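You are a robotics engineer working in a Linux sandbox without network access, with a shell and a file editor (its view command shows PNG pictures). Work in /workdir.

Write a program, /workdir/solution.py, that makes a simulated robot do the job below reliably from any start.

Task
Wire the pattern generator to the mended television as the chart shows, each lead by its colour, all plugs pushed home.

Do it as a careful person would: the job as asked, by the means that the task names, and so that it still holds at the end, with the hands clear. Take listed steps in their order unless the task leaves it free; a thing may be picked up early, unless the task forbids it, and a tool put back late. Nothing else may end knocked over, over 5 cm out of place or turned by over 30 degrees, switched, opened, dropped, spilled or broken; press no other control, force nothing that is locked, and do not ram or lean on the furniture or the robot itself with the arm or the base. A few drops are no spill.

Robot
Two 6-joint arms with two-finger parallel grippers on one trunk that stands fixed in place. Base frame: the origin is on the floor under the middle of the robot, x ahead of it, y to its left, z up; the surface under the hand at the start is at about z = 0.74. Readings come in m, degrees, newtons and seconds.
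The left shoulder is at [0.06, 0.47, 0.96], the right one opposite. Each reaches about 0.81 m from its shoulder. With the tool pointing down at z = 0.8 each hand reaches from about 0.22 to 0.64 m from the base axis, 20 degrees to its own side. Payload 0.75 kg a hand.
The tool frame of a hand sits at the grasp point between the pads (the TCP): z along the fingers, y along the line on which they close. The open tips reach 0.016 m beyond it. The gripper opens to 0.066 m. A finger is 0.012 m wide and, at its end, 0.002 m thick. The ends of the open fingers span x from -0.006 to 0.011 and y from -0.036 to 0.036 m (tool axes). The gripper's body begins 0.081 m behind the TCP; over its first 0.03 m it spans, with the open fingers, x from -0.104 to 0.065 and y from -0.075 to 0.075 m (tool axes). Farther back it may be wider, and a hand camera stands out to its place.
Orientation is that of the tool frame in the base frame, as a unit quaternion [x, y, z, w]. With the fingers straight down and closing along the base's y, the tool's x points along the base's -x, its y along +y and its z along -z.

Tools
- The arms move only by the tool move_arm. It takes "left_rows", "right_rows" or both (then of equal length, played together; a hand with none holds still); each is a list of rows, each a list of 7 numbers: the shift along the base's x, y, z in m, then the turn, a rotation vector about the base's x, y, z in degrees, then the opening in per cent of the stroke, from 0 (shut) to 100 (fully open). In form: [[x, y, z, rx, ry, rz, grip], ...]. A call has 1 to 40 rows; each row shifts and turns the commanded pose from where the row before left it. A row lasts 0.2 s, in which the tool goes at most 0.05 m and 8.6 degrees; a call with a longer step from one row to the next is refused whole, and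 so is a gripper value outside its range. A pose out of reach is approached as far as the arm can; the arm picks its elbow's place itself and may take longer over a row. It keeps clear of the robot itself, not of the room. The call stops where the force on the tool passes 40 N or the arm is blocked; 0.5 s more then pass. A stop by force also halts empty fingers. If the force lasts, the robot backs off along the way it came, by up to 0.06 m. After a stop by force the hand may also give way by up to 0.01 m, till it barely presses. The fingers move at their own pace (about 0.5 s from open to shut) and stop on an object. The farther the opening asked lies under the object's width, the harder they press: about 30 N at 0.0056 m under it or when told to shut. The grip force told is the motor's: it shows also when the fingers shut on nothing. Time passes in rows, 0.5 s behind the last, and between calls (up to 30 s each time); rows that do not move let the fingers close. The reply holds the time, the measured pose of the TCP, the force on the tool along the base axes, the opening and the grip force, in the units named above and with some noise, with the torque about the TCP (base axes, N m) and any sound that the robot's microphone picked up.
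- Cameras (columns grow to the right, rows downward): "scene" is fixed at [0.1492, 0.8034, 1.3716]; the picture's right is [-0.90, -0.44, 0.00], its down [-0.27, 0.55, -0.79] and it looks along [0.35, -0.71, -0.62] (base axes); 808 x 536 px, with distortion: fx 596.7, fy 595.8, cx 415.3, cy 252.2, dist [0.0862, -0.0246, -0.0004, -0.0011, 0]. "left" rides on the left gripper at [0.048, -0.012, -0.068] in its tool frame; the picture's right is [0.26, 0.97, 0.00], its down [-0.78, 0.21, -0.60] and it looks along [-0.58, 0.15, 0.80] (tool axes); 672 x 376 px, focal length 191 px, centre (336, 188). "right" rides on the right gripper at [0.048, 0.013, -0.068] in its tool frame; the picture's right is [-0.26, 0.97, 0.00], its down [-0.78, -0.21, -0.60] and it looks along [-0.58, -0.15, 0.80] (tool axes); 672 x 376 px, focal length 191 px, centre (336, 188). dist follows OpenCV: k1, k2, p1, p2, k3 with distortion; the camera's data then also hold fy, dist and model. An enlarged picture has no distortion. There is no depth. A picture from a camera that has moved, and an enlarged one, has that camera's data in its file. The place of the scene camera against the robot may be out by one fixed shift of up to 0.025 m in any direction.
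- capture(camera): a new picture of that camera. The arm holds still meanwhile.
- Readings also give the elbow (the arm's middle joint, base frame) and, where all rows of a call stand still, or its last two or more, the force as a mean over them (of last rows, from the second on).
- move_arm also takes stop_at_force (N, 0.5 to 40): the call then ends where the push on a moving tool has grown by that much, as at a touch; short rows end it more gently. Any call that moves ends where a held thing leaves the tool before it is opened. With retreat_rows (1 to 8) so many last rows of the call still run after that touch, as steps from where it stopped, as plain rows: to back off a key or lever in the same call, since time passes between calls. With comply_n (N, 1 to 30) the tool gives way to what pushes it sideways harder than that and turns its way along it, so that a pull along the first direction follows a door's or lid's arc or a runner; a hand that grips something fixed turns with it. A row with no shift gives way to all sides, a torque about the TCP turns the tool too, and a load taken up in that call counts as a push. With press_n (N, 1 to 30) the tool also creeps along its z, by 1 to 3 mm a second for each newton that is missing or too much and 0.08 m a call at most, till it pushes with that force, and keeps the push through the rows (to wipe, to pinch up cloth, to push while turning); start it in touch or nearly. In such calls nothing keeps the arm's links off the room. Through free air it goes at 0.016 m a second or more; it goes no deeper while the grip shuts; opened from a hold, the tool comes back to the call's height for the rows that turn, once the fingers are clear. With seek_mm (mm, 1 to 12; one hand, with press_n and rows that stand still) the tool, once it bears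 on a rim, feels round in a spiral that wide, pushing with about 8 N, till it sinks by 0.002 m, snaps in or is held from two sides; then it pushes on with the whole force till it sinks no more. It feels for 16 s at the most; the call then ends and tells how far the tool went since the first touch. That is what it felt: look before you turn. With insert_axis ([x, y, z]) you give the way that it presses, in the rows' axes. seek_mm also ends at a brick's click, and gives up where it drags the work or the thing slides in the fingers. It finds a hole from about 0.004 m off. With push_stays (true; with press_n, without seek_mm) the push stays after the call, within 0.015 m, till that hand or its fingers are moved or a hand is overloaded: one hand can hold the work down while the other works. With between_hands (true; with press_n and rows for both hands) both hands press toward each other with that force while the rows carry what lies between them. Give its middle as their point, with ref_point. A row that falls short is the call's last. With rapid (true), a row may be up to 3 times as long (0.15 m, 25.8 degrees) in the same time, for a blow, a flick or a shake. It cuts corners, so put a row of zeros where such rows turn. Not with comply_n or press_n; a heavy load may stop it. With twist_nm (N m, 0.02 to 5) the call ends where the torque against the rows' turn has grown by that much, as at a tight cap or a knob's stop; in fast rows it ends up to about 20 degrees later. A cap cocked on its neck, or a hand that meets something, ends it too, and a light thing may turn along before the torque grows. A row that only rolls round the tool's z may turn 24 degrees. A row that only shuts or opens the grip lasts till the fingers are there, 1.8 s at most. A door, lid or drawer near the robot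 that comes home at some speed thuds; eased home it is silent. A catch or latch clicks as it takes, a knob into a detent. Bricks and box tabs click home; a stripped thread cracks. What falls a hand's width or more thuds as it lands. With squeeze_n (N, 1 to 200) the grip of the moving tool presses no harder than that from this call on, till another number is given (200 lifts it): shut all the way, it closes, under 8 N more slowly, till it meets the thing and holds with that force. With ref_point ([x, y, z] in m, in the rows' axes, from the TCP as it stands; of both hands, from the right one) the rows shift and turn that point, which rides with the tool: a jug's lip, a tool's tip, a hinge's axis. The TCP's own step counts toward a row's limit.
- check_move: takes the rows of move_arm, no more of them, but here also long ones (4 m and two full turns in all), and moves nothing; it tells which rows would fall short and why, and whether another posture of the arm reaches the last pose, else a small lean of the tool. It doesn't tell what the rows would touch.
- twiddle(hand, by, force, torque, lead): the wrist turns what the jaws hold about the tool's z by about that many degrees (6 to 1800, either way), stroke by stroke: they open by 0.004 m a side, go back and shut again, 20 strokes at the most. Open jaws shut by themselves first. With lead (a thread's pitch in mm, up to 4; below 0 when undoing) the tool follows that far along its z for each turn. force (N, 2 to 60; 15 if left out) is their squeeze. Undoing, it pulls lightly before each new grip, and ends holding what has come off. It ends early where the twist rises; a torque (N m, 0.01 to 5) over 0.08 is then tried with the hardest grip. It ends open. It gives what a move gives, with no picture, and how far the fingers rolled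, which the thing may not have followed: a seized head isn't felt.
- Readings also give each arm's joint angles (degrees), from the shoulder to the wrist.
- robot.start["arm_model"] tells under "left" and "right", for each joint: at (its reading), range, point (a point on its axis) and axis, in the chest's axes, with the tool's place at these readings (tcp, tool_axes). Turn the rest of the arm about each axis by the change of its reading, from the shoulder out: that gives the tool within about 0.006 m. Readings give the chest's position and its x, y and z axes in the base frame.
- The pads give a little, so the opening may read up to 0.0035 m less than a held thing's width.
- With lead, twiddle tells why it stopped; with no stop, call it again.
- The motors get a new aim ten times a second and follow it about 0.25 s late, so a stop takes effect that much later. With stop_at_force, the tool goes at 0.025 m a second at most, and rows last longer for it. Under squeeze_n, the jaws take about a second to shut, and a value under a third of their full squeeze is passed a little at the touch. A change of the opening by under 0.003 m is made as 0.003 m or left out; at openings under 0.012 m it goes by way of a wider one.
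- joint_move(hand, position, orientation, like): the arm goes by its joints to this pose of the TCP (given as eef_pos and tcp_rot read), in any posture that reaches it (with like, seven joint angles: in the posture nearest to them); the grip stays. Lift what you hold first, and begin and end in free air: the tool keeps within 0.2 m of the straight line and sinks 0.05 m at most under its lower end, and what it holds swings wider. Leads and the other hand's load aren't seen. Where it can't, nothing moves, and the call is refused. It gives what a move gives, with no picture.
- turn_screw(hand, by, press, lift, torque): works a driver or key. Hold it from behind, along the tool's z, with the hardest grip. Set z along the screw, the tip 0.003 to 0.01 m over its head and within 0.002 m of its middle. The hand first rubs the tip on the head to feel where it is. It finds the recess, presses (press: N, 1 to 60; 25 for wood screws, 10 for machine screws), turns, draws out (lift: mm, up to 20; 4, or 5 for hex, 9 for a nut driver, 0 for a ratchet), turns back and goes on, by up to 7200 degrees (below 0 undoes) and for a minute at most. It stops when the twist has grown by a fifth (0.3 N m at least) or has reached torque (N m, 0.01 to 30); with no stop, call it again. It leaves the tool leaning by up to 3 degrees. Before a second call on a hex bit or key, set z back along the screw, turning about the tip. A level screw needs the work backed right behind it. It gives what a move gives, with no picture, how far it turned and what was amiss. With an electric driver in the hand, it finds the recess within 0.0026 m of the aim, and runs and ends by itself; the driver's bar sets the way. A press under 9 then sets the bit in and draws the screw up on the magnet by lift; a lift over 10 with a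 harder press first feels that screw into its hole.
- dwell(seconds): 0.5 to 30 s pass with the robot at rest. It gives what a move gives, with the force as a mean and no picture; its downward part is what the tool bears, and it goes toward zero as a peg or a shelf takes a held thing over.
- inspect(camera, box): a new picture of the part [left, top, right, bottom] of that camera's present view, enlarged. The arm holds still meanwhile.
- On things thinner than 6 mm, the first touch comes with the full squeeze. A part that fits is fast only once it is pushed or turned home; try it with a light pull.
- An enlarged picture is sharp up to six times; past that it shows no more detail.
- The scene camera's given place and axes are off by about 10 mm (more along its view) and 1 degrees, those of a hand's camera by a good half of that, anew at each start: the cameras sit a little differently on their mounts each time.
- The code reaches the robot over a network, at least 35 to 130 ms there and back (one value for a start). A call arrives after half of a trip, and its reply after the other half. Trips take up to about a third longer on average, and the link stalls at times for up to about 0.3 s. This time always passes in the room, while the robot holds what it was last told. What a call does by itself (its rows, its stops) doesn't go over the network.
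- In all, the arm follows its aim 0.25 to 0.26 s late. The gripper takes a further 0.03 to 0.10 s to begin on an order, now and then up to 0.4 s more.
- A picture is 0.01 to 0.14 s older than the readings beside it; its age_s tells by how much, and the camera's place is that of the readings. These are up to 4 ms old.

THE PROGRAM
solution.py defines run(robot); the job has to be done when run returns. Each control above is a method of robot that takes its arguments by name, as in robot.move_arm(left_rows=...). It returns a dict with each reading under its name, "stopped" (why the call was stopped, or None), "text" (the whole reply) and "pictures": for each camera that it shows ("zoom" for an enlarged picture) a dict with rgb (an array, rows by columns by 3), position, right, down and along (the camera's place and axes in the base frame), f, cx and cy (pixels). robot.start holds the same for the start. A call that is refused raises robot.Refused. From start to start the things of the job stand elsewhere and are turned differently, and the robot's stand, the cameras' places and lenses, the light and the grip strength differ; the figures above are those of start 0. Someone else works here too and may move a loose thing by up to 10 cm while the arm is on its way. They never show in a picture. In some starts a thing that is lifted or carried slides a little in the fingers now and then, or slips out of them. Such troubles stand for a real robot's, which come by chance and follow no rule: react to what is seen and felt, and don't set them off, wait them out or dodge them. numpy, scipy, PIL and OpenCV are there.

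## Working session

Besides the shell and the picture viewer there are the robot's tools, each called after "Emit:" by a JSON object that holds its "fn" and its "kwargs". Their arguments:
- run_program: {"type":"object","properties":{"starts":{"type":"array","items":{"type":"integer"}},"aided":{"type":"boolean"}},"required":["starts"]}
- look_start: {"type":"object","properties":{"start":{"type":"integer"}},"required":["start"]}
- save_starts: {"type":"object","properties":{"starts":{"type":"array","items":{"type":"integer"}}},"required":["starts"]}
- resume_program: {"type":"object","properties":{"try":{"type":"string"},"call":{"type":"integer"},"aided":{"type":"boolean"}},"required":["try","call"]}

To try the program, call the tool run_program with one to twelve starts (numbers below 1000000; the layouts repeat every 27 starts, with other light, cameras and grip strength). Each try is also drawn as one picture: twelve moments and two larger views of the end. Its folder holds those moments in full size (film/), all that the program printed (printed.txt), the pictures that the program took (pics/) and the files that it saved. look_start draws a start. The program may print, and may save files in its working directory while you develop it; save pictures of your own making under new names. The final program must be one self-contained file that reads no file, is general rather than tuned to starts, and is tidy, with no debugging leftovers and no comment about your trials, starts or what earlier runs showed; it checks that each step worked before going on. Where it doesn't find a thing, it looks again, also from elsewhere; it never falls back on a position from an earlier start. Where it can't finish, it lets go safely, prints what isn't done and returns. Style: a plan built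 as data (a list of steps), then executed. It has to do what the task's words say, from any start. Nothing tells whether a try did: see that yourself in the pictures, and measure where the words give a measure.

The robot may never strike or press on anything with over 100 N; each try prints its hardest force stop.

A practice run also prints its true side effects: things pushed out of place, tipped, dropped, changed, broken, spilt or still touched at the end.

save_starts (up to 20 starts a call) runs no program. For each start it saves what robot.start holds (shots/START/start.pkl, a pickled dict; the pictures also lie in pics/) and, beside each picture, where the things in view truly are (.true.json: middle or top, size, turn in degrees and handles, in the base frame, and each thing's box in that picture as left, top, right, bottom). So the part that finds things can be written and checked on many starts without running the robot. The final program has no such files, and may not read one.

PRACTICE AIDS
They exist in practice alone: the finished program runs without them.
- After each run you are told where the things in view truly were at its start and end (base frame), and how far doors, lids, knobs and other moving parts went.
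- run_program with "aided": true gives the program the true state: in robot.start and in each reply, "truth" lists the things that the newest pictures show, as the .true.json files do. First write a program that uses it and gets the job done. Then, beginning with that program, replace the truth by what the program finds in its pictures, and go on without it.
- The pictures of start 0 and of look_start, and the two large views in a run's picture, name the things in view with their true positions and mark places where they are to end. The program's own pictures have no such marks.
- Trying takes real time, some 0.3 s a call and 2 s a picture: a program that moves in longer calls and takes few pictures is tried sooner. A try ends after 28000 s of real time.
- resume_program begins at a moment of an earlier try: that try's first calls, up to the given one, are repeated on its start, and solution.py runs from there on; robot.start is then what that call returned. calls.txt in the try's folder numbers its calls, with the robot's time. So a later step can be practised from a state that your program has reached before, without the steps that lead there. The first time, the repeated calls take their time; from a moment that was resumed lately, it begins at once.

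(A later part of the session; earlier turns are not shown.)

View /tmp/o.png

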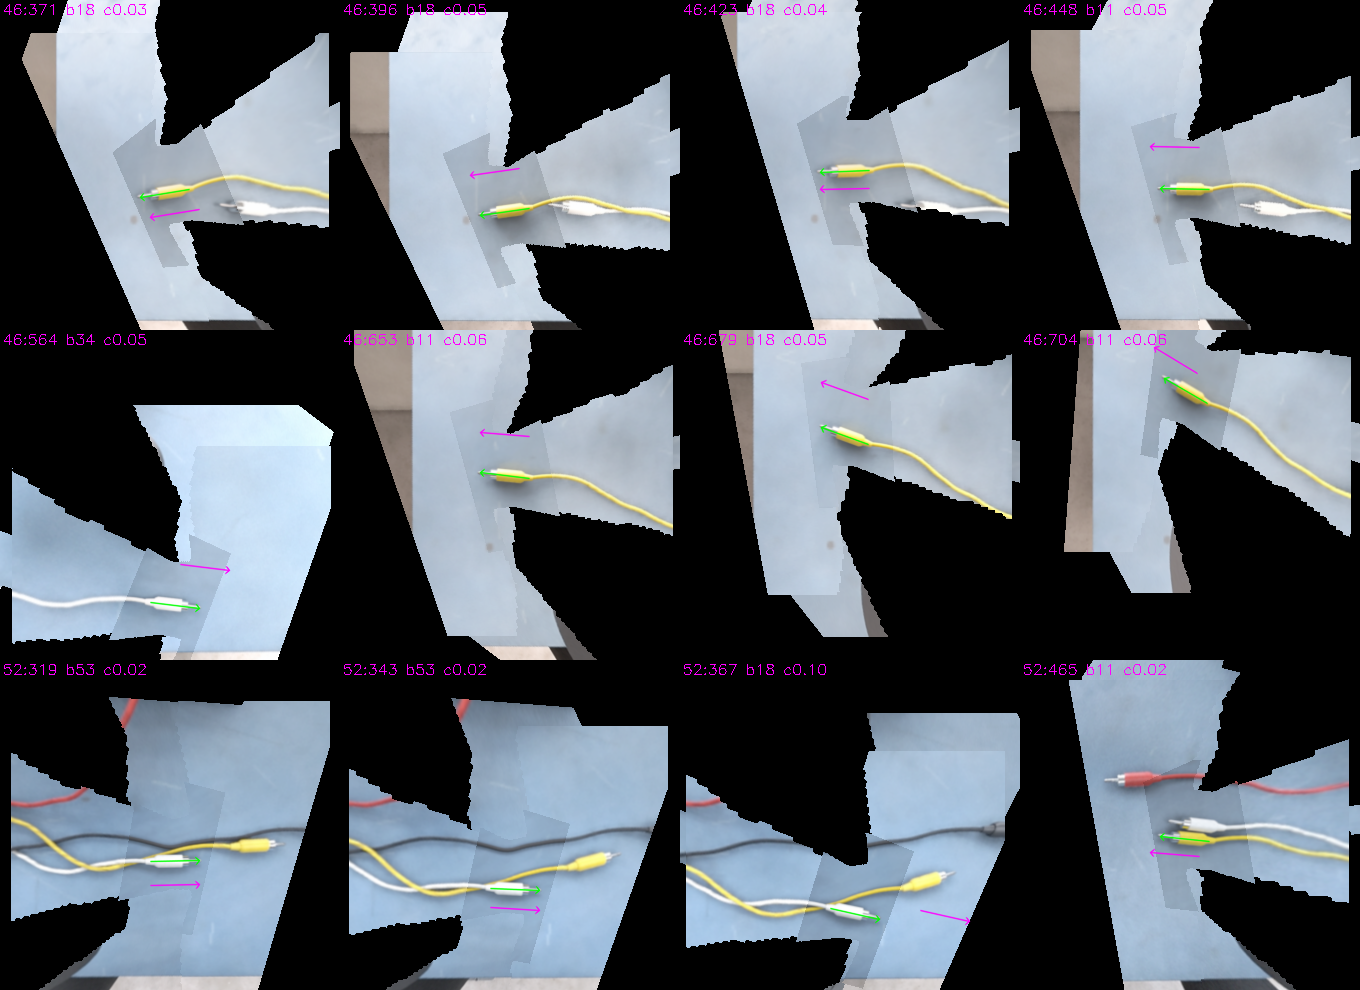

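```bash
cd /workdir/dev && wc -l *.py | tail -60; cat mk.sh; cat head.py
```

```text
    20 fit_pan0.py
    27 fit_pan1.py
    34 fit_pan2.py
    43 fit_plug.py
    21 fric.py
     9 fric2.py
    13 head.py
    17 holds.py
    26 kin.py
    23 lay.py
     7 ld.py
    49 lib0.py
    22 mkfits.py
    17 mkres.py
    11 mont.py
   503 old_job.py
    14 plot.py
    20 rec.py
    35 replay.py
    13 res.py
    14 shc.py
    17 shc2.py
    10 shcord.py
    14 sheet.py
    21 shspot.py
    20 shw.py
     9 sv.py
    15 t_arm.py
    25 t_bite.py
    13 t_blk.py
    13 t_chart.py
    28 t_col.py
    17 t_cross.py
    14 t_cross2.py
    26 t_det.py
     8 t_down.py
    11 t_edge.py
    24 t_ent.py
    15 t_fit.py
    16 t_fit2.py
    12 t_fit3.py
    12 t_fit4.py
    20 t_plan.py
    14 t_press.py
    32 t_prop.py
    15 t_reach.py
    12 t_spot.py
    16 t_vp.py
    28 tr.py
    37 util.py
   356 v_arm.py
   309 v_bench.py
   214 v_core.py
    79 v_hand.py
   836 v_job.py
   631 v_job_old16.py
   134 v_panel.py
   276 v_plug.py
    53 v_run.py
  5109 total
#!/bin/bash
cd /workdir/dev
P="head.py v_core.py v_panel.py v_hand.py v_arm.py v_bench.py v_plug.py v_job.py v_run.py"
(for f in $P "$@" rec.py; do cat $f; echo; echo; done) > ../solution.py
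python -c "import ast;ast.parse(open('../solution.py').read())"
from collections import namedtuple

import cv2
import numpy as np
from scipy.optimize import least_squares
from scipy.spatial.transform import Rotation


def dev_log(*a):  #D
    DEV.append(("note", a))  #D


DEV = []  #D
```

```bash
cd /workdir/dev && cat v_plug.py
```

```text
# ---------------------------------------------------------------- plugs

class Shape:
    """A plug, turned about its x axis, which points the way it goes in. The origin is its tip.

    Each part is given as (distance of its rear end from the tip, radius), in mm.
    """

    def __init__(self, pin, collar, body, chamfer, relief):
        self.parts = np.array([pin, collar, body, chamfer, *relief]) / 1000
        self.pin, self.radius, self.length = self.parts[0, 0], self.parts[2, 1], self.parts[-1, 0]
        self.middle = (self.parts[1, 0] + self.parts[2, 0]) / 2
        (p, rp), (c, rc), (b, rb), (e, re), (a, ra), (z, rz) = self.parts
        sides = [((rp + 0.0005, rp), (p - 0.002, rp), 10), ((p + 0.0005, rc), (c - 0.001, rc), 4),
                 ((c + 0.0005, rb), (b - 0.0005, rb), 22), ((b + 0.0002, rb), (e, re), 4),
                 ((a + 0.001, ra), (z - 0.0005, rz), 8)]
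        self.sides = joined([segment(*side) for side in sides])

    def outline(self, T):
        """Points and tangents of the outline that a camera sees, of the plug at T in its axes."""
        eye = inv(T)[:3, 3]
        away = np.linalg.norm(eye[1:])
        ahead, up = np.array([1.0, 0, 0]), unit(eye * [0, 1, 1])
        side = np.cross(up, ahead)
        (back, radius), slope = self.sides[0].T, -self.sides[1][:, 1] / self.sides[1][:, 0]
        lean = np.clip((radius + slope * (eye[0] + back)) / away, -0.9, 0.9)[:, None]
        parts = []
        for s in (-1, 1):
            spoke = up * lean + s * side * np.sqrt(1 - lean ** 2)
            parts.append((radius[:, None] * spoke - back[:, None] * ahead, unit(ahead + slope[:, None] * spoke)))
        (p, rp), (c, rc), (_, rb) = self.parts[:3]
        for back, radius, count in ((c, rb if eye[0] < -c else rc, 12), (p, rc, 8), (*self.parts[-1], 4)):
            angle = np.linspace(-1.1, 1.1, count)[:, None]
            spoke = up * np.cos(angle) + side * np.sin(angle)
            parts.append((radius * spoke - back * ahead, np.cross(spoke, ahead)))
        angle, nose = np.linspace(-1, 1, 7)[:, None], unit(np.cross(side, eye))
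        nose *= np.sign(nose[0])
        parts.append((rp * (nose * np.cos(angle) + side * np.sin(angle) - ahead),
                      side * np.cos(angle) - nose * np.sin(angle)))
        points, tangents = joined(parts)
        return apply(T, points), tangents @ T[:3, :3].T

    def placed(self, guess, change):
        """The guess shifted (three numbers) and turned about y and z at the body's middle."""
        centre = frame(origin=(-self.middle, 0, 0))
        return nudge(guess @ centre, np.r_[change[:3], 0, change[3:]]) @ inv(centre)

    def fit(self, view, guess, spread, tries, face=None):
        """The plug's pose in the camera's axes, and the share of its outline that is met.

        The outline is first laid over the picture at each of the tries, changes of the guess.
        What lies behind the face of a panel isn't looked for.
        """
        def visible(points):
            return view.visible(points) & (True if face is None else apply(inv(face), points)[:, 0] < -0.0003)

        middle = guess @ frame(origin=(-self.middle, 0, 0))
        per_mm = 0.001 * view.f / np.linalg.norm(middle[:3, 3])
        points, tangents = self.outline(guess)
        turns = Rotation.from_rotvec(np.c_[np.zeros(len(tries)), tries[:, 3:]]).as_matrix().transpose(0, 2, 1)
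        pixels, normals = outline_in(view, apply(middle, apply(inv(middle), points) @ turns + tries[:, None, :3]),
                                     tangents @ middle[:3, :3] @ turns @ middle[:3, :3].T)
        strength = view.edge_strength(pixels, normals, blur=round(max(1.0, 0.45 * per_mm), 1))
        score = (strength * view.sample(view.free(), pixels)).mean(1)
        reaches = np.maximum(np.array([1.2, 0.9, 0.6, 0.5, 0.4, 0.3]) * per_mm, 2)
        faintest, best = max(0.45, 2.2 * view.grain()), (guess, 0.0)
        for rank in range(8):
            k = score.argmax()
            for first in (0, 2):
                x, met = fit_outline([view], lambda x: self.outline(self.placed(guess, x)), tries[k],
                                     lambda x: x / spread, reaches[first:], visible, faintest)
                quality = np.nansum(met) / max(np.isfinite(met).sum(), 0.5 * met.size)
                best = (self.placed(guess, x), quality) if quality > best[1] else best
            if rank and best[1] > 0.85:
                break
            score[np.abs(((pixels - pixels[k]) * normals[k]).sum(-1)).mean(1) < 0.6 * per_mm] = -1
        return best

    def fit_lying(self, view, guess, either_way=False):
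        """Fit a plug that lies on the table, searching more widely as long as the fit is poor."""
        spread = np.array([0.01, 0.01, 0.005, 0.05, 0.3])
        near = grid_of(np.arange(-6, 6.1, 2) / 1000, np.arange(-3, 3.1, 1) / 1000, [-0.003, 0, 0.004], [0],
                       np.radians(np.arange(-8, 9, 4)))
        wide = grid_of(np.arange(-9, 9.1, 3) / 1000, np.arange(-7, 7.1, 1) / 1000, [-0.003, 0.002], [0],
                       np.radians(np.arange(-28, 29, 3.5)))
        best = guess, 0.0
        for tries in (near, wide):
            for pose in [guess, self.reversed(guess)][:1 + either_way]:
                best = max(best, self.fit(view, pose, spread, tries), key=lambda fit: fit[1])
            if best[1] > 0.8:
                return best
        return max(best, self.fit(view, best[0], spread, near), key=lambda fit: fit[1])

    def is_coloured(self, view, T, colour):
        """Whether the body of the plug at T, in the camera's axes, has this colour."""
        up = unit(inv(T)[:3, 3] * [0, 1, 1])
        back, angle = grid_of(np.linspace(*self.parts[1:3, 0], 14)[1:-1], np.linspace(-0.6, 0.6, 5)).T[..., None]
        skin = self.radius * (up * np.cos(angle) + np.cross(up, [1, 0, 0]) * np.sin(angle)) - back * [1, 0, 0]
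        red, green, blue = np.median(view.sample(view.image, view.project(apply(T, skin))), 0) + 6
        if red > 1.5 * green:
            return colour == "red"
        if red > 1.35 * blue:
            return colour == "yellow"
        return colour == "white" and green > 105 or colour == "black" and green < 165

    def centre(self, pose):
        return apply(pose, (-self.middle, 0, 0))

    def lying(self, pose, pitch=0.0):
        """The plug laid level, or nose down by so much, with its body's middle where the pose has it."""
        axes = rot("z", heading_of(pose)) @ rot("y", pitch)
        return frame(axes, self.centre(pose)) @ frame(origin=(self.middle, 0, 0))

    def propped(self, pose, eye, pitch):
        """The plug that stands on its tip, with its body's middle seen where the pose has it."""
        ray = eye - self.centre(pose)
        rise = TABLE + 0.002 + self.middle * np.sin(np.radians(pitch)) - self.centre(pose)[2]
        return moved_by(self.lying(pose, pitch), ray * rise / ray[2])

    def reversed(self, pose):
        return pose @ frame(rot("z", 180), (-2 * self.middle, 0, 0))

    def balls(self, pose):
        """Balls that cover the plug at this pose."""
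        backs = np.linspace(0.004, self.length - 0.004, 6)
        radii = np.where(backs < self.pin - 0.004, 0.004, self.radius)
        return np.c_[apply(pose, np.outer(backs, [-1, 0, 0])), radii]


PHONO = Shape((14, 1.55), (20, 5.25), (44.3, 6.25), (48, 4.1), [(48, 3.7), (56, 2.9)])
COAX = Shape((9.3, 2.4), (15.4, 5.75), (39.7, 6.77), (43.1, 5.1), [(43.1, 3.72), (51.8, 2.8)])
CORD = Shape(*[(0, 2.2)] * 4, [(0, 2.2)] * 2)
SHAPES = {"yellow": PHONO, "white": PHONO, "red": PHONO, "black": COAX}


def ramp(value, low, high):
    return np.clip((value - low) / (high - low), 0, 1)


class TableMap:
    """A view laid flat on the table, a pixel to the millimetre, and sorted by the leads' colours."""

    def __init__(self, view, camera, middle, half, boxes):
        self.corner = np.array([middle[0] - half[0], middle[1] - half[1]])
        shape = (round(2000 * half[1]), round(2000 * half[0]))
        plane = np.array([[0.001, 0, self.corner[0]], [0, 0.001, self.corner[1]],
                          [0, 0, TABLE + 0.006], [0, 0, 1]])
        distance = np.linalg.norm(camera[:3, 3] - [middle[0], middle[1], TABLE])
        smooth = cv2.GaussianBlur(view.image, (0, 0), max(0.3, 0.0005 * view.f / distance))
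        image, self.seen = view.flat((inv(camera) @ plane)[:3], shape, smooth)
        self.seen *= self._unhidden(camera[:3, 3], boxes, shape)
        self.image = image  #D
        red, green, blue = cv2.split(np.log(image + 6))
        warm, leafy, light = red - blue, green - (red + blue) / 2, (red + green + blue) / 3
        usable = self.seen > 0
        cool = np.percentile(warm[usable], 30) if usable.any() else 0.0
        cloth = usable & (np.abs(warm - cool) < 0.11)
        warm, leafy = warm - cool, leafy - (np.median(leafy[cloth]) if cloth.any() else 0.0)
        plain = 1 - ramp(warm, 0.6, 0.9)
        ground_red, ground = self._ground(red, cloth), self._ground(light, cloth)
        headroom = np.clip((np.log(261) - ground_red) / 0.5, 0.3, 1)
        grey = cv2.GaussianBlur(warm, (0, 0), 0.6) - self._ground(warm, cloth)
        self.colours = {
            "yellow": ramp(warm, 0.5, 0.9) * ramp(leafy, 0.1, 0.25),
            "red": ramp(warm, 0.45, 0.8) * ramp(-leafy, 0.12, 0.28),
            "white": plain * ramp((red - ground_red) / headroom, 0.16, 0.36) * ramp(warm, 0.0, 0.12),
            "black": plain * np.maximum(ramp(ground - light, 0.0, 0.15) * ramp(grey, 0.05, 0.13),
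                                        ramp(ground - light, 0.4, 0.7) * ramp(grey, -0.05, 0.04))}
        self.covered = ramp(cv2.GaussianBlur(warm, (0, 0), 0.6), 0.1, 0.18)

    def _unhidden(self, eye, boxes, shape):
        clear = np.ones(shape, np.uint8)
        for pose, low, high in boxes:
            corners = apply(pose, grid_of(*zip(low, high)))
            corners[:, 2] = np.clip(corners[:, 2], TABLE, eye[2] - 0.02)
            shadow = eye + (corners - eye) * ((TABLE + 0.006 - eye[2]) / (corners[:, 2:] - eye[2]))
            cv2.fillConvexPoly(clear, cv2.convexHull(self.pixels(shadow).astype(np.int32)), 0)
        return clear

    @staticmethod
    def _ground(channel, cloth):
        """The bare table's level round each pixel."""
        small, weight = channel[::4, ::4], cloth[::4, ::4].astype(np.float32) + 1e-4
        kept = weight
        for _ in range(3):
            level = cv2.GaussianBlur(small * kept, (0, 0), 3.5) / cv2.GaussianBlur(kept, (0, 0), 3.5)
            kept = weight / (1 + ((small - level) / 0.1) ** 4) + 1e-6
        return cv2.resize(level, channel.shape[::-1])

    def pixels(self, points):
        return (points[..., :2] - self.corner) * 1000

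    def at(self, layer, points):
        """A layer's values at these points; nought outside the map."""
        pixels = self.pixels(points)
        return View.sample(layer, pixels) * np.all((pixels > 0) & (pixels < layer.shape[::-1]), -1)

    def _without(self, pose, front, rear, half):
        mask = np.ones(self.seen.shape, np.uint8)
        corners = self.pixels(apply(pose, grid_of([front, rear], [-half, half], [0])))
        return cv2.fillConvexPoly(mask, cv2.convexHull(np.round(8 * corners).astype(np.int32)), 0, shift=3)

    def clutter(self, colour, pose, shadows=False):
        """A map of the leads and plugs without this plug; with shadows it errs on the safe side."""
        shape = SHAPES[colour]
        beside = (self._without(pose, 0.002 - shape.pin, -0.047, shape.radius + 0.0018)
                  * self._without(pose, 0.003, -shape.length - 0.004, 0.005))
        covered = np.maximum(self.covered, self.colours["black"] * shadows)
        return cv2.GaussianBlur(covered * beside * self.seen, (0, 0), 0.6)

    def paint(self, colour, pose, backs, across):
        """How much of this colour there is behind the pose: a row for each of the backs."""
        points = apply(pose, grid_of(-np.array(backs), across, [0]))
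        return self.at(self.colours[colour] * self.seen, points).reshape(len(backs), -1)

    def crossings(self, colour, pose):
        """The distances from a plug's tip at which other leads lie over it."""
        shape, backs = SHAPES[colour], np.arange(-0.004, 0.064, 0.001)
        side, metal = shape.radius + 0.0035, backs < shape.parts[1, 0] + 0.002
        near = np.abs(backs[:, None] - backs) < np.where(metal, 0.006, 0.02)[:, None]
        crossed = np.zeros(len(backs), bool)
        for other in SHAPES.keys() - {colour}:
            beside = (near @ (self.paint(other, pose, backs, [-side, side]) > 0.6)).all(1)
            crossed |= beside & (self.paint(other, pose, backs, [-0.002, 0, 0.002]).mean(1) > 0.6)
        return backs[crossed]

    def cord(self, colour, pose, count):
        """Poses along a cord from this one on, every 5 mm as far as it can be followed, and a map of other leads."""
        paint = cv2.GaussianBlur(self.colours[colour] * self.seen, (0, 0), 0.8)
        others = np.maximum(self.covered, self.colours["black"]) * self.seen
        shifts, bends = grid_of(np.arange(-8, 8.1) / 1000, np.arange(-35, 36, 5)).T
        steps = np.array([frame(rot("z", bend), (0, shift, 0)) for shift, bend in zip(shifts, bends)])
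        probes = np.array([(-back, 0, 0, 1) for back in (0.005, 0.009, 0.013, 0.017, 0.021)]).T
        poses, missed = [], 0
        while len(poses) < count and missed < 8:
            met = self.at(paint, (pose @ steps @ probes).transpose(0, 2, 1)) @ [0.35, 0.3, 0.15, 0.1, 0.1]
            best = (met - 0.003 * np.abs(bends) - (50 if poses and not missed else 20) * np.abs(shifts)).argmax()
            pose = pose @ steps[best] @ frame(origin=(-0.005, 0, 0))
            pose[2, 3] = TABLE + CORD.radius
            poses.append(pose)
            others *= self._without(pose, 0.004, -0.004, 0.0042)
            missed = missed + 1 if met[best] < 0.4 else 0
        return poses, cv2.GaussianBlur(others, (0, 0), 0.6)

    def shows_cord(self, colour, pose):
        return self.paint(colour, pose, [-0.006, -0.003, 0, 0.003, 0.006], [0]).min() > 0.5

    def plugs(self, colour):
        """Likely plugs of this colour, as (score, pose), best first."""
        paint, shape = self.colours[colour] * self.seen, SHAPES[colour]
        core = cv2.GaussianBlur(paint, (0, 0), 3)
        rows, cols = np.nonzero(((core > 0.62) & (cv2.blur(paint, (37, 37)) < 0.6))[::2, ::2])
        keep = np.argsort(-core[2 * rows, 2 * cols])[:1200]
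        spots = 2.0 * np.c_[cols[keep], rows[keep]]
        if not len(spots):
            return []
        sharp, wide = cv2.GaussianBlur(paint, (0, 0), 0.8), cv2.dilate(paint, np.ones((7, 7)))
        doubt = np.maximum(sharp, 0.3 * (1 - self.seen))
        headings = np.radians(np.arange(0, 360, 10))
        axes = np.array([[[np.cos(a), np.sin(a)], [-np.sin(a), np.cos(a)]] for a in headings])
        score = 0
        for image, weight, along, across in (
                (sharp, 0.8, (-11, -6, 0, 6, 11), (-4, 0, 4)), (doubt, -0.8, (-10, 0, 10), (-11, -9, 9, 11)),
                (doubt, -0.3, (-24, -20, 22, 27), (-7, 7)), (sharp, 0.1, (-22, -18), (0,)),
                (wide, 0.2, (-42, -37, -32), (0,)), (wide, -0.2, (38, 43), (0,)),
                (sharp, -0.1 * (colour != "white"), (15, 17), (-2, 2))):
            probes = spots[:, None, None] + grid_of(along, across) @ axes
            score = score + weight * View.sample(image, probes).mean(-1)
        found = []
        while score.max() > 0.45 and len(found) < 4:
            spot, way = np.unravel_index(score.argmax(), score.shape)
            centre = frame(rot("z", np.degrees(headings[way])),
                           np.r_[self.corner + spots[spot] / 1000, TABLE + shape.radius])
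            found.append((score.max(), centre @ frame(origin=(shape.middle, 0, 0))))
            score[np.linalg.norm(spots - spots[spot], axis=1) < 24] = 0
        return found
```

```bash
cd /workdir/dev && head -c 29000 v_job.py
```

```text
# ---------------------------------------------------------------- holds

CABLE = 0.0044
HOVER = 0.07
UP = np.array([0, 0, 1.0])


class Hold:
    """A way to take a lying plug: the fingers' frame in the plug's axes, with the tips this high."""

    def __init__(self, shape, tilt, roll, back, raised=0.0, heading=0):
        at_axis = reaching((-back, 0, 0), heading, tilt, roll)
        tips = grid_of([-TIP_HALF, TIP_HALF], np.array([-1, 1]) * (shape.radius + TIP_THICK), [0])
        bite = (shape.radius - raised + (tips @ at_axis[2, :3]).min()) / -at_axis[2, 2]
        self.frame = at_axis @ frame(origin=(0, 0, bite - TIP_Z))
        self.back, self.raised, self.roll, self.bite = back, raised, roll, bite
        self.up = rot("z", heading) @ rot("x", roll) @ UP
        self.firm = is_firm(shape, inv(self.frame), 0.0029)
        if self.firm:
            self.cost = abs(tilt - 30) / 15 + abs(roll) / 8 + 150 * abs(back - shape.middle - 0.002)
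        else:
            self.cost = (10 + 1500 * max(0, 0.0045 - bite) + abs(roll) / 20 + heading / 360
                         + 100 * abs(back - shape.middle))

    def over(self, plug, height):
        return plug @ frame(origin=height * self.up) @ self.frame


def squared(held):
    """The held plug's frame, turned about its own axis to stand square to the fingers."""
    ahead = held[:3, 0]
    up = unit(np.cross(ahead, [0, -np.sign(ahead[0]), 0]))
    return frame(np.stack([ahead, np.cross(up, ahead), up], 1), held[:3, 3])


def is_firm(shape, held, least_bite=0.0007):
    """Whether a plug that lies so in the fingers can be pushed into a socket."""
    ahead, tip = held[:3, 0], held[:3, 3]
    if ahead[0] < 0.5:
        return False
    back = tip[0] / ahead[0]
    bite = TIP_Z - (tip - back * ahead)[2]
    return bool(19 < np.degrees(np.arcsin(ahead[2])) < 42 and abs(ahead[1]) < 0.12 and bite > least_bite
                and abs(back - shape.middle - 0.001) < 0.009)


def holds_for(shape, raised):
    """All holds that are worth a thought, with the fingertips this far over the plug's underside."""
    backs = shape.middle + np.array([0.002, -0.003, 0.006])
    holds = [Hold(shape, tilt, roll, back, raised)
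             for tilt in (30, 25, 35, 21) for roll in (0, 5, -5, 10, -10) for back in backs]
    holds += [Hold(shape, tilt, roll, back, raised, heading)
              for tilt in (0, 10, 20) for roll in (0, 8, -8, 16, -16, 24, -24, 32, -32)
              for back in shape.middle + np.array([0, -7, 7, -14, -21, 21]) / 1000 for heading in (0, 180)]
    return [hold for hold in holds if hold.bite > 0.0009]


class Plug:
    """A plug, or a place on its cord, that lies on the table, and what was last seen round it."""

    def __init__(self, colour, pose, shape=None, maps=()):
        self.colour, self.shape, self.pose = colour, shape or SHAPES[colour], pose
        self.maps, self.crossed, self.blocked = list(maps), [], []

    @property
    def centre(self):
        return self.shape.centre(self.pose)

    def apart(self, hold):
        """How far the hold is from a lead that lies over the plug, or from where the fingers met one."""
        return min((abs(back - hold.back) for back in [*self.crossed, *self.blocked]), default=1.0)

    def opening_for(self, hold):
        """The widest opening at which the fingers come down on no other lead, or None."""
        radius, widest = self.shape.radius, 0.0045 if abs(hold.roll) < 12 else 0.0033
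        if self.apart(hold) < 0.013:
            return None
        above_leads = self.centre[2] - radius + hold.raised > TABLE + CABLE - 0.0012 and self.apart(hold) > 0.025
        if above_leads or not self.maps:
            return 2 * (radius + widest)
        table, clutter = self.maps[0]
        for spare in (widest, 0.0026):
            across = radius + np.arange(0.0025, spare + 0.0028, 0.001)
            points = grid_of(np.arange(-0.007, 0.0071, 0.002) - hold.back, np.r_[across, -across], [0])
            if table.at(clutter, apply(self.pose, points)).max() < 0.5:
                return 2 * (radius + spare)
        return None


# ---------------------------------------------------------------- finding plugs

SURVEY = ((0.31, 0.30, 0.19, 0, 24), (0.33, 0.05, 0.19, 0, 24), (0.37, 0.27, 0.19, 0, 25),
          (0.35, 0.10, 0.17, 90, 25), (0.27, 0.14, 0.19, 0, 22), (0.35, 0.30, 0.17, 90, 25),
          (0.39, 0.0, 0.13, 0, 28), (0.39, 0.16, 0.13, 0, 28))


class Lookout(Bench):
    """Keeps track of the plugs that lie on the table."""

    def __init__(self, robot):
        super().__init__(robot)
        self.loose = []

    def use(self, hand):
        self.park(self.other(hand))
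        return hand

    def lacking(self, colour):
        return (sum(socket.colour == colour and not socket.filled for socket in self.sockets)
                - sum(plug.colour == colour for plug in self.loose))

    def table_map(self, hand, view, middle, half):
        return TableMap(view, hand.camera(view), middle, half, self.boxes())

    def fit_lying(self, hand, view, shape, guess, either_way=False):
        """A loose plug's pose, found round the guess, and the quality of the fit."""
        camera = hand.camera(view)
        seen, quality = shape.fit_lying(view, inv(camera) @ guess, either_way)
        dev_log("plugfit", "black" if shape is COAX else "red", seen, quality)  #D
        pitch = pitch_of(camera @ seen)
        return shape.lying(camera @ seen, pitch if pitch > 12 else 0), quality

    def confirm(self, hand, colour, guess, likely=True):
        """Look closely at what seems to be a plug. Gives it, or None.

        One that doesn't fit as lying may stand on its tip, propped up by its cord.
        """
        shape = SHAPES[colour]
        view = hand.look(shape.centre(guess)[None], 0.042)
        table = self.table_map(hand, view, shape.centre(guess), (0.08, 0.08))
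        near = [pose for _, pose in table.plugs(colour)
                if np.linalg.norm(shape.centre(pose) - shape.centre(guess)) < 0.02]
        guess = (near or [shape.lying(guess)])[0]
        pose, quality = self.fit_lying(hand, view, shape, guess, either_way=True)
        if quality < 0.72 and likely:
            fits = [self.fit_lying(hand, view, shape, shape.propped(way, hand.camera(view)[:3, 3], pitch))
                    for way in (guess, shape.reversed(guess)) for pitch in (22, 38, 54)]
            pose, quality = max([(pose, quality)] + [fit for fit in fits if fit[1] > 0.8], key=lambda fit: fit[1])
        lowest = min(pose[2, 3], shape.centre(pose)[2])
        if (quality < 0.66 or abs(lowest - TABLE - 0.008) > 0.016
                or not shape.is_coloured(view, inv(hand.camera(view)) @ pose, colour)):
            return None
        plug = Plug(colour, pose, maps=[(table, table.clutter(colour, pose))])
        plug.crossed = table.crossings(colour, pose) if pitch_of(pose) < 12 else []
        dev_log("clutter", colour, table.image, plug.maps[0][1], plug.crossed)  #D
        return plug

    def survey(self, colours=tuple(SHAPES), near=(0.35, 0.3)):
        """Look over the table from one place after another till all loose plugs are known."""
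        posts = [(rank // 2, hand,
                  reaching((x, y if hand.sign > 0 else -0.15 - y, TABLE + z), hand.sign * heading, tilt))
                 for rank, (x, y, z, heading, tilt) in enumerate(SURVEY) for hand in self.hands.values()]
        refuted = []
        for _, hand, post in sorted(posts, key=lambda p: (p[0], np.linalg.norm(p[2][:2, 3] - near))):
            if not any(self.lacking(colour) > 0 for colour in colours):
                return
            self.use(hand).opening = STROKE
            path = self.route(hand, post) if self.can_stand(hand, post, STROKE, 0.012) else None
            if path is None or not hand.follow(path):
                continue
            table = self.table_map(hand, hand.look(), (0.39, post[1, 3]), (0.21, 0.3))
            dev_log("map", table.image, table.seen, table.corner)  #D
            for colour in colours:
                for score, pose in table.plugs(colour):
                    centre = SHAPES[colour].centre(pose)
                    known = [plug.centre for plug in self.loose if plug.colour == colour]
                    known += [spot for name, spot, best in refuted if name == colour and score < best + 0.05]
                    if (score < 0.68 or self.lacking(colour) <= 0
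                            or any(np.linalg.norm(centre - spot) < 0.03 for spot in known)):
                        continue
                    plug = self.confirm(hand, colour, pose, likely=score > 0.85)
                    dev_log("survey", colour, score, centre, plug is not None)  #D
                    if plug:
                        self.loose.append(Plug(colour, plug.pose))
                    else:
                        refuted.append((colour, centre, score))

    def look_again(self, hand, plug):
        """Find the plug anew from above, where it is now. True if it is there."""
        twins = [other.centre for other in self.loose if other.colour == plug.colour and other is not plug]
        table = self.table_map(hand, hand.look(), plug.centre, (0.16, 0.16))
        for score, pose in table.plugs(plug.colour)[:3]:
            centre = plug.shape.centre(pose)
            if score > 0.55 and all(np.linalg.norm(centre - twin) > np.linalg.norm(centre - plug.centre)
                                    for twin in twins):
                found = self.confirm(hand, plug.colour, pose)
                if found:
                    break
        else:
            found = self.confirm(hand, plug.colour, plug.pose)
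        if found:
            plug.pose, plug.crossed = found.pose, found.crossed
            plug.maps = found.maps + [(table, table.clutter(plug.colour, plug.pose, shadows=True))]
        return bool(found)

    def forget(self, colour):
        self.loose = [plug for plug in self.loose if plug.colour != colour]

    def plug_for(self, socket):
        """Of a lead's loose ends, the one on the side of the socket's device."""
        ends = [plug for plug in self.loose if plug.colour == socket.colour]
        return max(ends, key=lambda plug: plug.centre[1] * self.hands[socket.device.side].sign, default=None)


# ---------------------------------------------------------------- taking and laying down

class Handler(Lookout):
    """Takes plugs off the table and lays them down again."""

    def __init__(self, robot):
        super().__init__(robot)
        self.holds = {shape: sorted(holds_for(shape, 0) + holds_for(shape, CABLE), key=lambda hold: hold.cost)
                      for shape in (PHONO, COAX)}
        self.holds[CORD] = sorted((Hold(CORD, tilt, roll, 0, 0, heading) for tilt in (0, 10, 20, 30)
                                   for roll in (0, 10, -10) for heading in (0, 180)), key=lambda hold: hold.cost)

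    def clearance(self, hand, poses, width, boxes, start=None):
        """Least room of the arm at these poses, which follow each other, or -1 if out of reach."""
        balls = hand_balls(width)
        least = np.inf
        for pose in poses:
            placed = np.c_[apply(pose, balls[:, :3]), balls[:, 3]]
            least = min(least, room_left(placed, boxes), room_left(placed[:len(BODY_BALLS)], [TABLE_TOP]))
            if least < 0:
                return least
        for pose in poses:
            start = hand.arm.solve(pose, start)
            if start is None:
                return -1
            least = min(least, room_left(arm_balls(hand, start, width)[-4:], boxes))
        return least

    def post(self, hand, socket, aside=0.0):
        """A pose from which this hand's camera faces the socket, or None."""
        inward = aside - 0.3 * socket.device.panel.socket(socket.name)[1, 3]
        for tilt, heading in sorted(grid_of((46, 41, 36, 30), (0, 12, -12, 24, -24)),
                                    key=lambda way: abs(way[1]) / 2 - way[0]):
            pose = socket.pose @ reaching((-0.095, inward, 0.06), heading, tilt)
            if self.clearance(hand, [pose], 0.026, self.boxes()) > 0.005 and hand.arm.solve(pose)[4] > np.radians(21):
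                return pose
        return None

    def seating(self, hand, socket, held, way=((-0.03, 0, 0.006), (-0.04, 0, 0.02))):
        """The turn about the socket's axis at which this hand can plug in, coming this way, or None."""
        shape, boxes = SHAPES[socket.colour], self.boxes(socket)
        for spin in (0, 8, -8, 16, -16, 24, -24, 32, -32):
            poses = [socket.pose @ frame(rot("x", spin), shift) @ inv(held) for shift in ((shape.pin + 0.002, 0, 0), *way)]
            if self.clearance(hand, poses, 0.026, boxes) > 0.005 and hand.arm.solve(poses[0])[2] > np.radians(32):
                return spin if self.post(hand, socket) is not None else None
        return None

    def choose_hold(self, plug, socket, boxes=None):
        """The best (cost, hand, hold, opening) for taking the plug, or None."""
        boxes = self.boxes() if boxes is None else boxes
        best, seats = None, {}
        for hold in self.holds[plug.shape]:
            if best and hold.cost >= best[0]:
                break
            opening = plug.opening_for(hold)
            if opening is None:
                continue
            for hand in self.hands.values():
                cost = (hold.cost + 0.6 * (hand.side != socket.device.side)
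                        + 150 * (2 * plug.shape.radius + 0.009 - opening) + 1100 * max(0, 0.028 - plug.apart(hold)))
                if best and cost >= best[0]:
                    continue
                room = self.clearance(hand, [hold.over(plug.pose, h) for h in (0, 0.025, 0.05, HOVER)], opening, boxes)
                if room < 0.005:
                    continue
                if hold.firm:
                    key = hand, round(hold.frame[2, 0] ** 2 + hold.frame[1, 0] ** 2, 2)
                    if key not in seats:
                        seats[key] = self.seating(hand, socket, squared(inv(hold.frame)))
                    cost += 15 if seats[key] is None else abs(seats[key]) / 30
                cost += 150 * max(0, 0.014 - room)
                if best is None or cost < best[0]:
                    best = cost, hand, hold, opening
        return best

    def in_hand(self, hand, shape, guess, face=None):
        """Where the plug lies in the fingers, or None where it isn't there."""
        if hand.width < 0.002:
            return None
        view = hand.look(apply(hand.pose @ guess, [(0, 0, 0), (-shape.length, 0, 0)]), 0.009)
        spread = np.array([0.01, 0.002, 0.005, 0.3, 0.1])
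        narrow = grid_of(np.arange(-4, 4.1, 2) / 1000, [-0.001, 0, 0.001], [-0.002, 0, 0.002],
                         np.radians([-5, 0, 5]), np.radians([-3, 0, 3]))
        wide = grid_of(np.arange(-16, 16.1, 2) / 1000, [0], [-0.004, 0, 0.004], np.radians(np.arange(-40, 41, 8)),
                       np.radians([-5, 0, 5]))
        best = None
        for tries in (narrow, wide):
            fit = shape.fit(view, inv(hand.mount) @ guess, spread, tries, face)
            best = fit if best is None or fit[1] > best[1] else best
            if best[1] > 0.78:
                break
        dev_log("plugfit", "black" if shape is COAX else "red", *best)  #D
        return squared(hand.mount @ best[0]) if best[1] > 0.58 else None

    @staticmethod
    def hovers(hand, goal):
        way = gap(hand.pose, goal)
        return np.linalg.norm(way[:3]) < 0.03 and np.linalg.norm(way[3:]) < 0.7

    def get_over(self, plug, socket):
        """Bring a hand over the plug and see it from there. Gives the hand, hold and opening, or None."""
        plug.maps, plug.crossed = [], []
        for looks in range(5):
            choice = self.choose_hold(plug, socket)
            if choice is None:
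                return None
            _, hand, hold, opening = choice
            goal = hold.over(plug.pose, HOVER)
            if looks and self.hovers(hand, goal):
                break
            self.use(hand).opening = 0.05
            self.go(hand, goal, margin=0.01)
            if looks < 4 and not self.look_again(hand, plug):
                self.forget(plug.colour)
                raise Trouble("its plug is no longer where it was seen")
        return hand, hold, opening

    def lower(self, hand, plug, hold, opening):
        """Bring the open fingers down on both sides of the plug. Gives the way they came."""
        hand.opening = opening
        hand.slide(hold.over(plug.pose, HOVER - 0.015))
        hand.slide(hold.over(plug.pose, 0.026), 0.015)
        if plug.shape is not CORD:
            pose, quality = self.fit_lying(hand, hand.look(plug.centre[None], 0.04), plug.shape, plug.pose)
            if quality < 0.6 or np.linalg.norm(plug.shape.centre(pose) - plug.centre) > 0.012:
                raise Trouble("its plug has gone from under the hand")
            plug.pose = pose
        pose, down = plug.pose, -plug.pose[:3, :3] @ hold.up
        tips, spare = np.array([0, 0, TIP_Z]), opening / 2 - plug.shape.radius

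        def off():
            return apply(hand.pose, tips) - apply(hold.over(pose, 0), tips)

        def sink(height, gain=0.4):
            if not hand.creep(hold.over(pose, height), tips, down, gain):
                raise Trouble("the hand met something on its way down")

        for height, gain in ((0.02, 1), (0.016, 0.6), (0.012, 0.5), (0.011, 0.5), (0.0105, 0.5)):
            sink(height, gain)
            if height < 0.015 and abs(off() @ hand.pose[:3, 1]) < 0.35 * spare:
                break
        lowest = -0.002 if hold.raised == 0 and plug.centre[2] < TABLE + plug.shape.radius + 0.002 else 0.0
        sink(0.006)
        hand.strain = np.zeros(6)
        for _ in range(8):
            height = -off() @ down
            if height < lowest + 0.0006 or hand.force[2] > 7.5 or hand.held_back(tips, down) > 0.004:
                break
            sink(max(lowest, height - (0.003 if height > 0.004 else 0.0015)))
        dev_log("down", -off() @ down, gap(hold.over(pose, 0), hand.pose), hand.force)  #D
        if -off() @ down > max(hold.bite, 0.0015) + 0.002:
            plug.blocked.append(hold.back)
            raise Trouble("the fingers don't get down beside its plug")
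        if hand.force[2] > 11:
            hand.relax()
        return down

    def slip_out(self, hand, plug, hold):
        """Draw a held plug lengthwise from under a lead that lies over it."""
        if len(plug.crossed):
            ahead = np.mean(plug.crossed) < hold.back
            way = -max(plug.crossed) - 0.02 if ahead else plug.shape.length + 0.015 - min(plug.crossed)
            goal = moved_by(hand.pose, way * plug.pose[:3, 0])
            if self.clearance(hand, [goal], 0.012, self.boxes()) > 0.004:
                before = hand.pose
                hand.drag(goal)
                plug.pose = moved_by(plug.pose, gap(before, hand.pose)[:3] * [1, 1, 0])

    def take(self, hand, plug, hold, opening):
        """Take the plug and lift it. Gives its pose in the fingers."""
        try:
            down = self.lower(hand, plug, hold, opening)
            hand.grip(0)
            width = hand.width  #D
            hand.slide(moved_by(hand.pose, -0.012 * down), 0.006)
            self.slip_out(hand, plug, hold)
            hand.slide(moved_by(hand.pose, -0.035 * down), 0.012)
            held = self.in_hand(hand, plug.shape, inv(hold.frame))
            dev_log("taken", width, hand.width, held)  #D
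            if held is None:
                hand.slide(hold.over(plug.pose, 0.004), 0.01)
                plug.blocked.append(hold.back)
                raise Trouble("its plug didn't come with the fingers")
            return held
        except Trouble:
            hand.grip(opening)
            hand.slide(hold.over(plug.pose, HOVER), 0.015)
            raise

    def strain_on(self, colour, points):
        """By how much a lead that is plugged in at its other end would be drawn taut at these points."""
        return sum(np.maximum(0, np.linalg.norm(points[..., :2] - socket.pose[:2, 3], axis=-1) - 0.48)
                   for socket in self.sockets if socket.colour == colour and socket.filled)

    def spots(self, plug):
        """Places (x, y, heading) for a plug's middle, and their costs: the way there, other leads, the strain."""
        shape, heading = plug.shape, heading_of(plug.pose)
        body = grid_of(shape.middle - np.arange(0, shape.length, 0.004), np.arange(-0.024, 0.0241, 0.003))
        weight = np.where(np.abs(body[:, 0]) < 0.014, 1, 0.3) * ramp(-np.abs(body[:, 1]), -0.028, -0.014)
        places = grid_of(np.arange(0.275, 0.52, 0.006), plug.centre[1] + np.arange(-0.3, 0.301, 0.01))
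        fixed = (np.linalg.norm((places - plug.centre[:2]) * [1, 0.8], axis=1)
                 + 3 * self.strain_on(plug.colour, places))
        spots, costs = [], []
        for spin in (0, 35, -35, 70, -70, 110, -110, 150, -150):
            points = places[:, None] + body @ rot("z", heading + spin)[:2, :2].T
            mess, seen = np.max([[table.at(layer, points) for layer in (clutter, table.seen)]
                                 for table, clutter in plug.maps], 0)
            mess *= weight
            spots.append(np.c_[places, np.full(len(places), heading + spin)])
            costs.append(fixed + 0.0022 * abs(spin) + 0.13 * mess.max(1) + 0.4 * mess.mean(1)
                         + 0.11 * (1 - seen.mean(1)))
        return np.vstack(spots), np.concatenate(costs)

    def free_spot(self, plug, socket, hand, hold):
        """A place for a held plug, near its own and clear of the other leads, where it can be taken firmly."""
        shape = plug.shape
        table = self.table_map(hand, hand.look(), plug.centre, (0.2, 0.2))
        plug.maps.append((table, table.clutter(plug.colour, plug.pose)))
        crowded = self.boxes() + [other.box() for other in self.sockets if other is not socket]
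        firm = [Hold(shape, tilt, 0, shape.middle + 0.002) for tilt in (30, 25, 21)]
        takers = [(taker, later) for later in firm for taker in self.hands.values()
                  if self.seating(taker, socket, squared(inv(later.frame))) is not None][:2]
        spots, costs = self.spots(plug)
        dev_log("spots", [(t.image, t.seen, c, t.corner) for t, c in plug.maps])  #D
        while takers and costs.min() < 0.9:
            x, y, heading = spots[costs.argmin()]
            pose = frame(rot("z", heading), (x, y, TABLE + shape.radius)) @ frame(origin=(shape.middle, 0, 0))
            if (any(self.clearance(taker, [later.over(pose, h) for h in (0, 0.04, HOVER)], 0.024, crowded) > 0.018
                    for taker, later in takers)
                    and self.clearance(hand, [hold.over(pose, h) for h in (0, 0.025, 0.05)], 0.024,
                                       self.boxes()) > 0.006):
                dev_log("say", "spot", plug.centre, round(heading_of(plug.pose)), spots[costs.argmin()], costs.min())  #D
                return pose
            costs[np.linalg.norm(spots - (x, y, heading), axis=1) < 0.015 + 0.03 * costs.min()] = np.inf
        level = shape.lying(plug.pose)
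        return moved_by(level, UP * (TABLE + shape.radius - level[2, 3]))

    def lay_down(self, hand, plug, hold, held, spot):
        shape = plug.shape
        goal = hold.over(spot, 0)
        balls = shape.balls(goal @ held)
        goal = moved_by(goal, UP * max(0, TABLE - (balls[:, 2] - balls[:, 3]).min() - 0.001))
        up = spot[:3, :3] @ hold.up
        self.go(hand, moved_by(goal, 0.045 * up), shape.balls(held), margin=0.008)
        for height in (0.02, 0.007, 0.002):
            hand.slide(moved_by(goal, height * up), 0.008)
        hand.grip(2 * shape.radius + 0.008)
        plug.pose, plug.blocked = shape.lying(hand.pose @ held), []
        plug.pose[2, 3] = TABLE + shape.radius
        hand.slide(moved_by(hand.pose, 0.055 * up), 0.012)

    def cord_hold(self, hand, plug, socket):
        """See where a plug's cord runs. Gives a free place on it with a hand, hold and opening, or None."""
        table = self.table_map(hand, hand.look(), plug.centre, (0.22, 0.22))
        root = plug.shape.lying(plug.pose) @ frame(origin=(-plug.shape.length, 0, 0))
        poses, others = table.cord(plug.colour, root, 32)
        dev_log("cord", table.image, others, [table.pixels(pose[:3, 3]) for pose in poses])  #D
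        choices = []
        for rank, pose in enumerate(poses[2:]):
            cord = Plug(plug.colour, pose, CORD, [(table, others)])
            choice = table.shows_cord(plug.colour, pose) and self.choose_hold(cord, socket)
            if choice:
                choices.append((choice[0] + 0.25 * rank, cord, *choice[1:]))
        return min(choices, key=lambda choice: choice[0])[1:] if choices else None

    def get_over_cord(self, plug, socket):
        """Bring a hand over a free stretch of the plug's cord. Gives that, the hand, hold and opening."""
        posts = [(hand, reaching(plug.centre + (back, aside, 0.12), hand.sign * heading, 25))
                 for back, aside in ((-0.05, 0), (-0.09, 0.05), (-0.09, -0.05), (-0.13, 0))
                 for heading in (0, 60) for hand in self.hands.values()]
        posts = [(hand, post) for hand, post in posts if self.clearance(hand, [post], STROKE, self.boxes()) > 0.01]
        for hand, post in posts[::max(1, len(posts) // 5)]:
            self.use(hand).opening = STROKE
            self.go(hand, post, margin=0.01)
            choice = self.cord_hold(hand, plug, socket)
            if choice:
                cord, hand, hold, _ = choice
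                self.use(hand).opening = 0.05
                self.go(hand, hold.over(cord.pose, HOVER), margin=0.01)
                table = self.table_map(hand, hand.look(), cord.centre, (0.1, 0.1))
                cord.pose = table.cord(plug.colour, cord.pose @ frame(origin=(0.015, 0, 0)), 3)[0][-1]
                dev_log("cord", table.image, table.seen * 0, [table.pixels(cord.centre)])  #D
                if table.shows_cord(plug.colour, cord.pose):
                    return choice
        raise Trouble("neither its plug nor its cord can be got at")

    def tow(self, plug, socket):
        """Draw a plug that the fingers can't get at into the open, by its cord."""
        self.forget(plug.colour)
        cord, hand, hold, opening = self.get_over_cord(plug, socket)
        mouths = np.array([other.pose[:2, 3] for other in self.sockets])
        ends = [cord.pose @ frame(rot("z", spin)) @ frame(rot("z", -spin), (-way, 0, 0))
                for spin in range(-80, 81, 20) for way in (0.06, 0.085, 0.11)]
        ends = [end for end in ends if end[0, 3] > 0.25 and self.clearance(
            hand, [hold.over(end, height) for height in (0.01, HOVER)], 0.02, self.boxes()) > 0.006]
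        if not ends:
            raise Trouble("there is no room to draw its plug into the open")
        end = max(ends, key=lambda end: np.linalg.norm(mouths - end[:2, 3], axis=1).min()
                  + 0.3 * np.linalg.norm(end[:3, 3] - plug.centre) - 3 * self.strain_on(plug.colour, end[:3, 3]))
        try:
            self.lower(hand, cord, hold, opening)
            hand.grip(0)
            dev_log("say", "cord", hand.width, cord.centre, end[:3, 3])  #D
            if not 0.0008 < hand.width < 0.0055:
                raise Trouble("the fingers haven't got its cord alone")
            hand.slide(hold.over(cord.pose, 0.014), 0.01)
            hand.drag(hold.over(end, 0.012))
        finally:
            hand.grip(opening)
            hand.slide(moved_by(hand.pose, 0.05 * UP), 0.012)


# ---------------------------------------------------------------- plugging in

def tip_at(socket, hand, held):
    """The held plug's tip in the socket's axes."""
    return apply(inv(socket.pose) @ hand.pose, held[:3, 3])


def snapped(hand):
    return "snap" in hand.heard or "click" in hand.heard


class Job(Handler):
    """Plugs the leads in and makes sure of them."""

    def see_device(self, hand, device, spread):
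        """Set the device's place to what this hand sees now. Gives the panel in the camera's axes."""
        sighted = self.sight(hand, device, spread)
        if sighted:
            device.pose = hand.camera() @ sighted[1]
            if spread != "close":
                device.pose = levelled(device.pose)
        return sighted and sighted[1]

    def face(self, hand, socket, extra=(), aside=0.0):
        """Bring the hand before the socket and see the panel. Gives it in the camera's axes."""
        device = socket.device
        for _ in range(3):
            before = device.pose = levelled(device.pose)
            post = self.post(hand, socket, aside)
            post = self.post(hand, socket) if post is None else post
            if post is None:
                raise Trouble(f"the {hand.side} hand can't get before the socket")
            self.go(hand, post, extra, margin=0.01)
            panel = self.see_device(hand, dev
```

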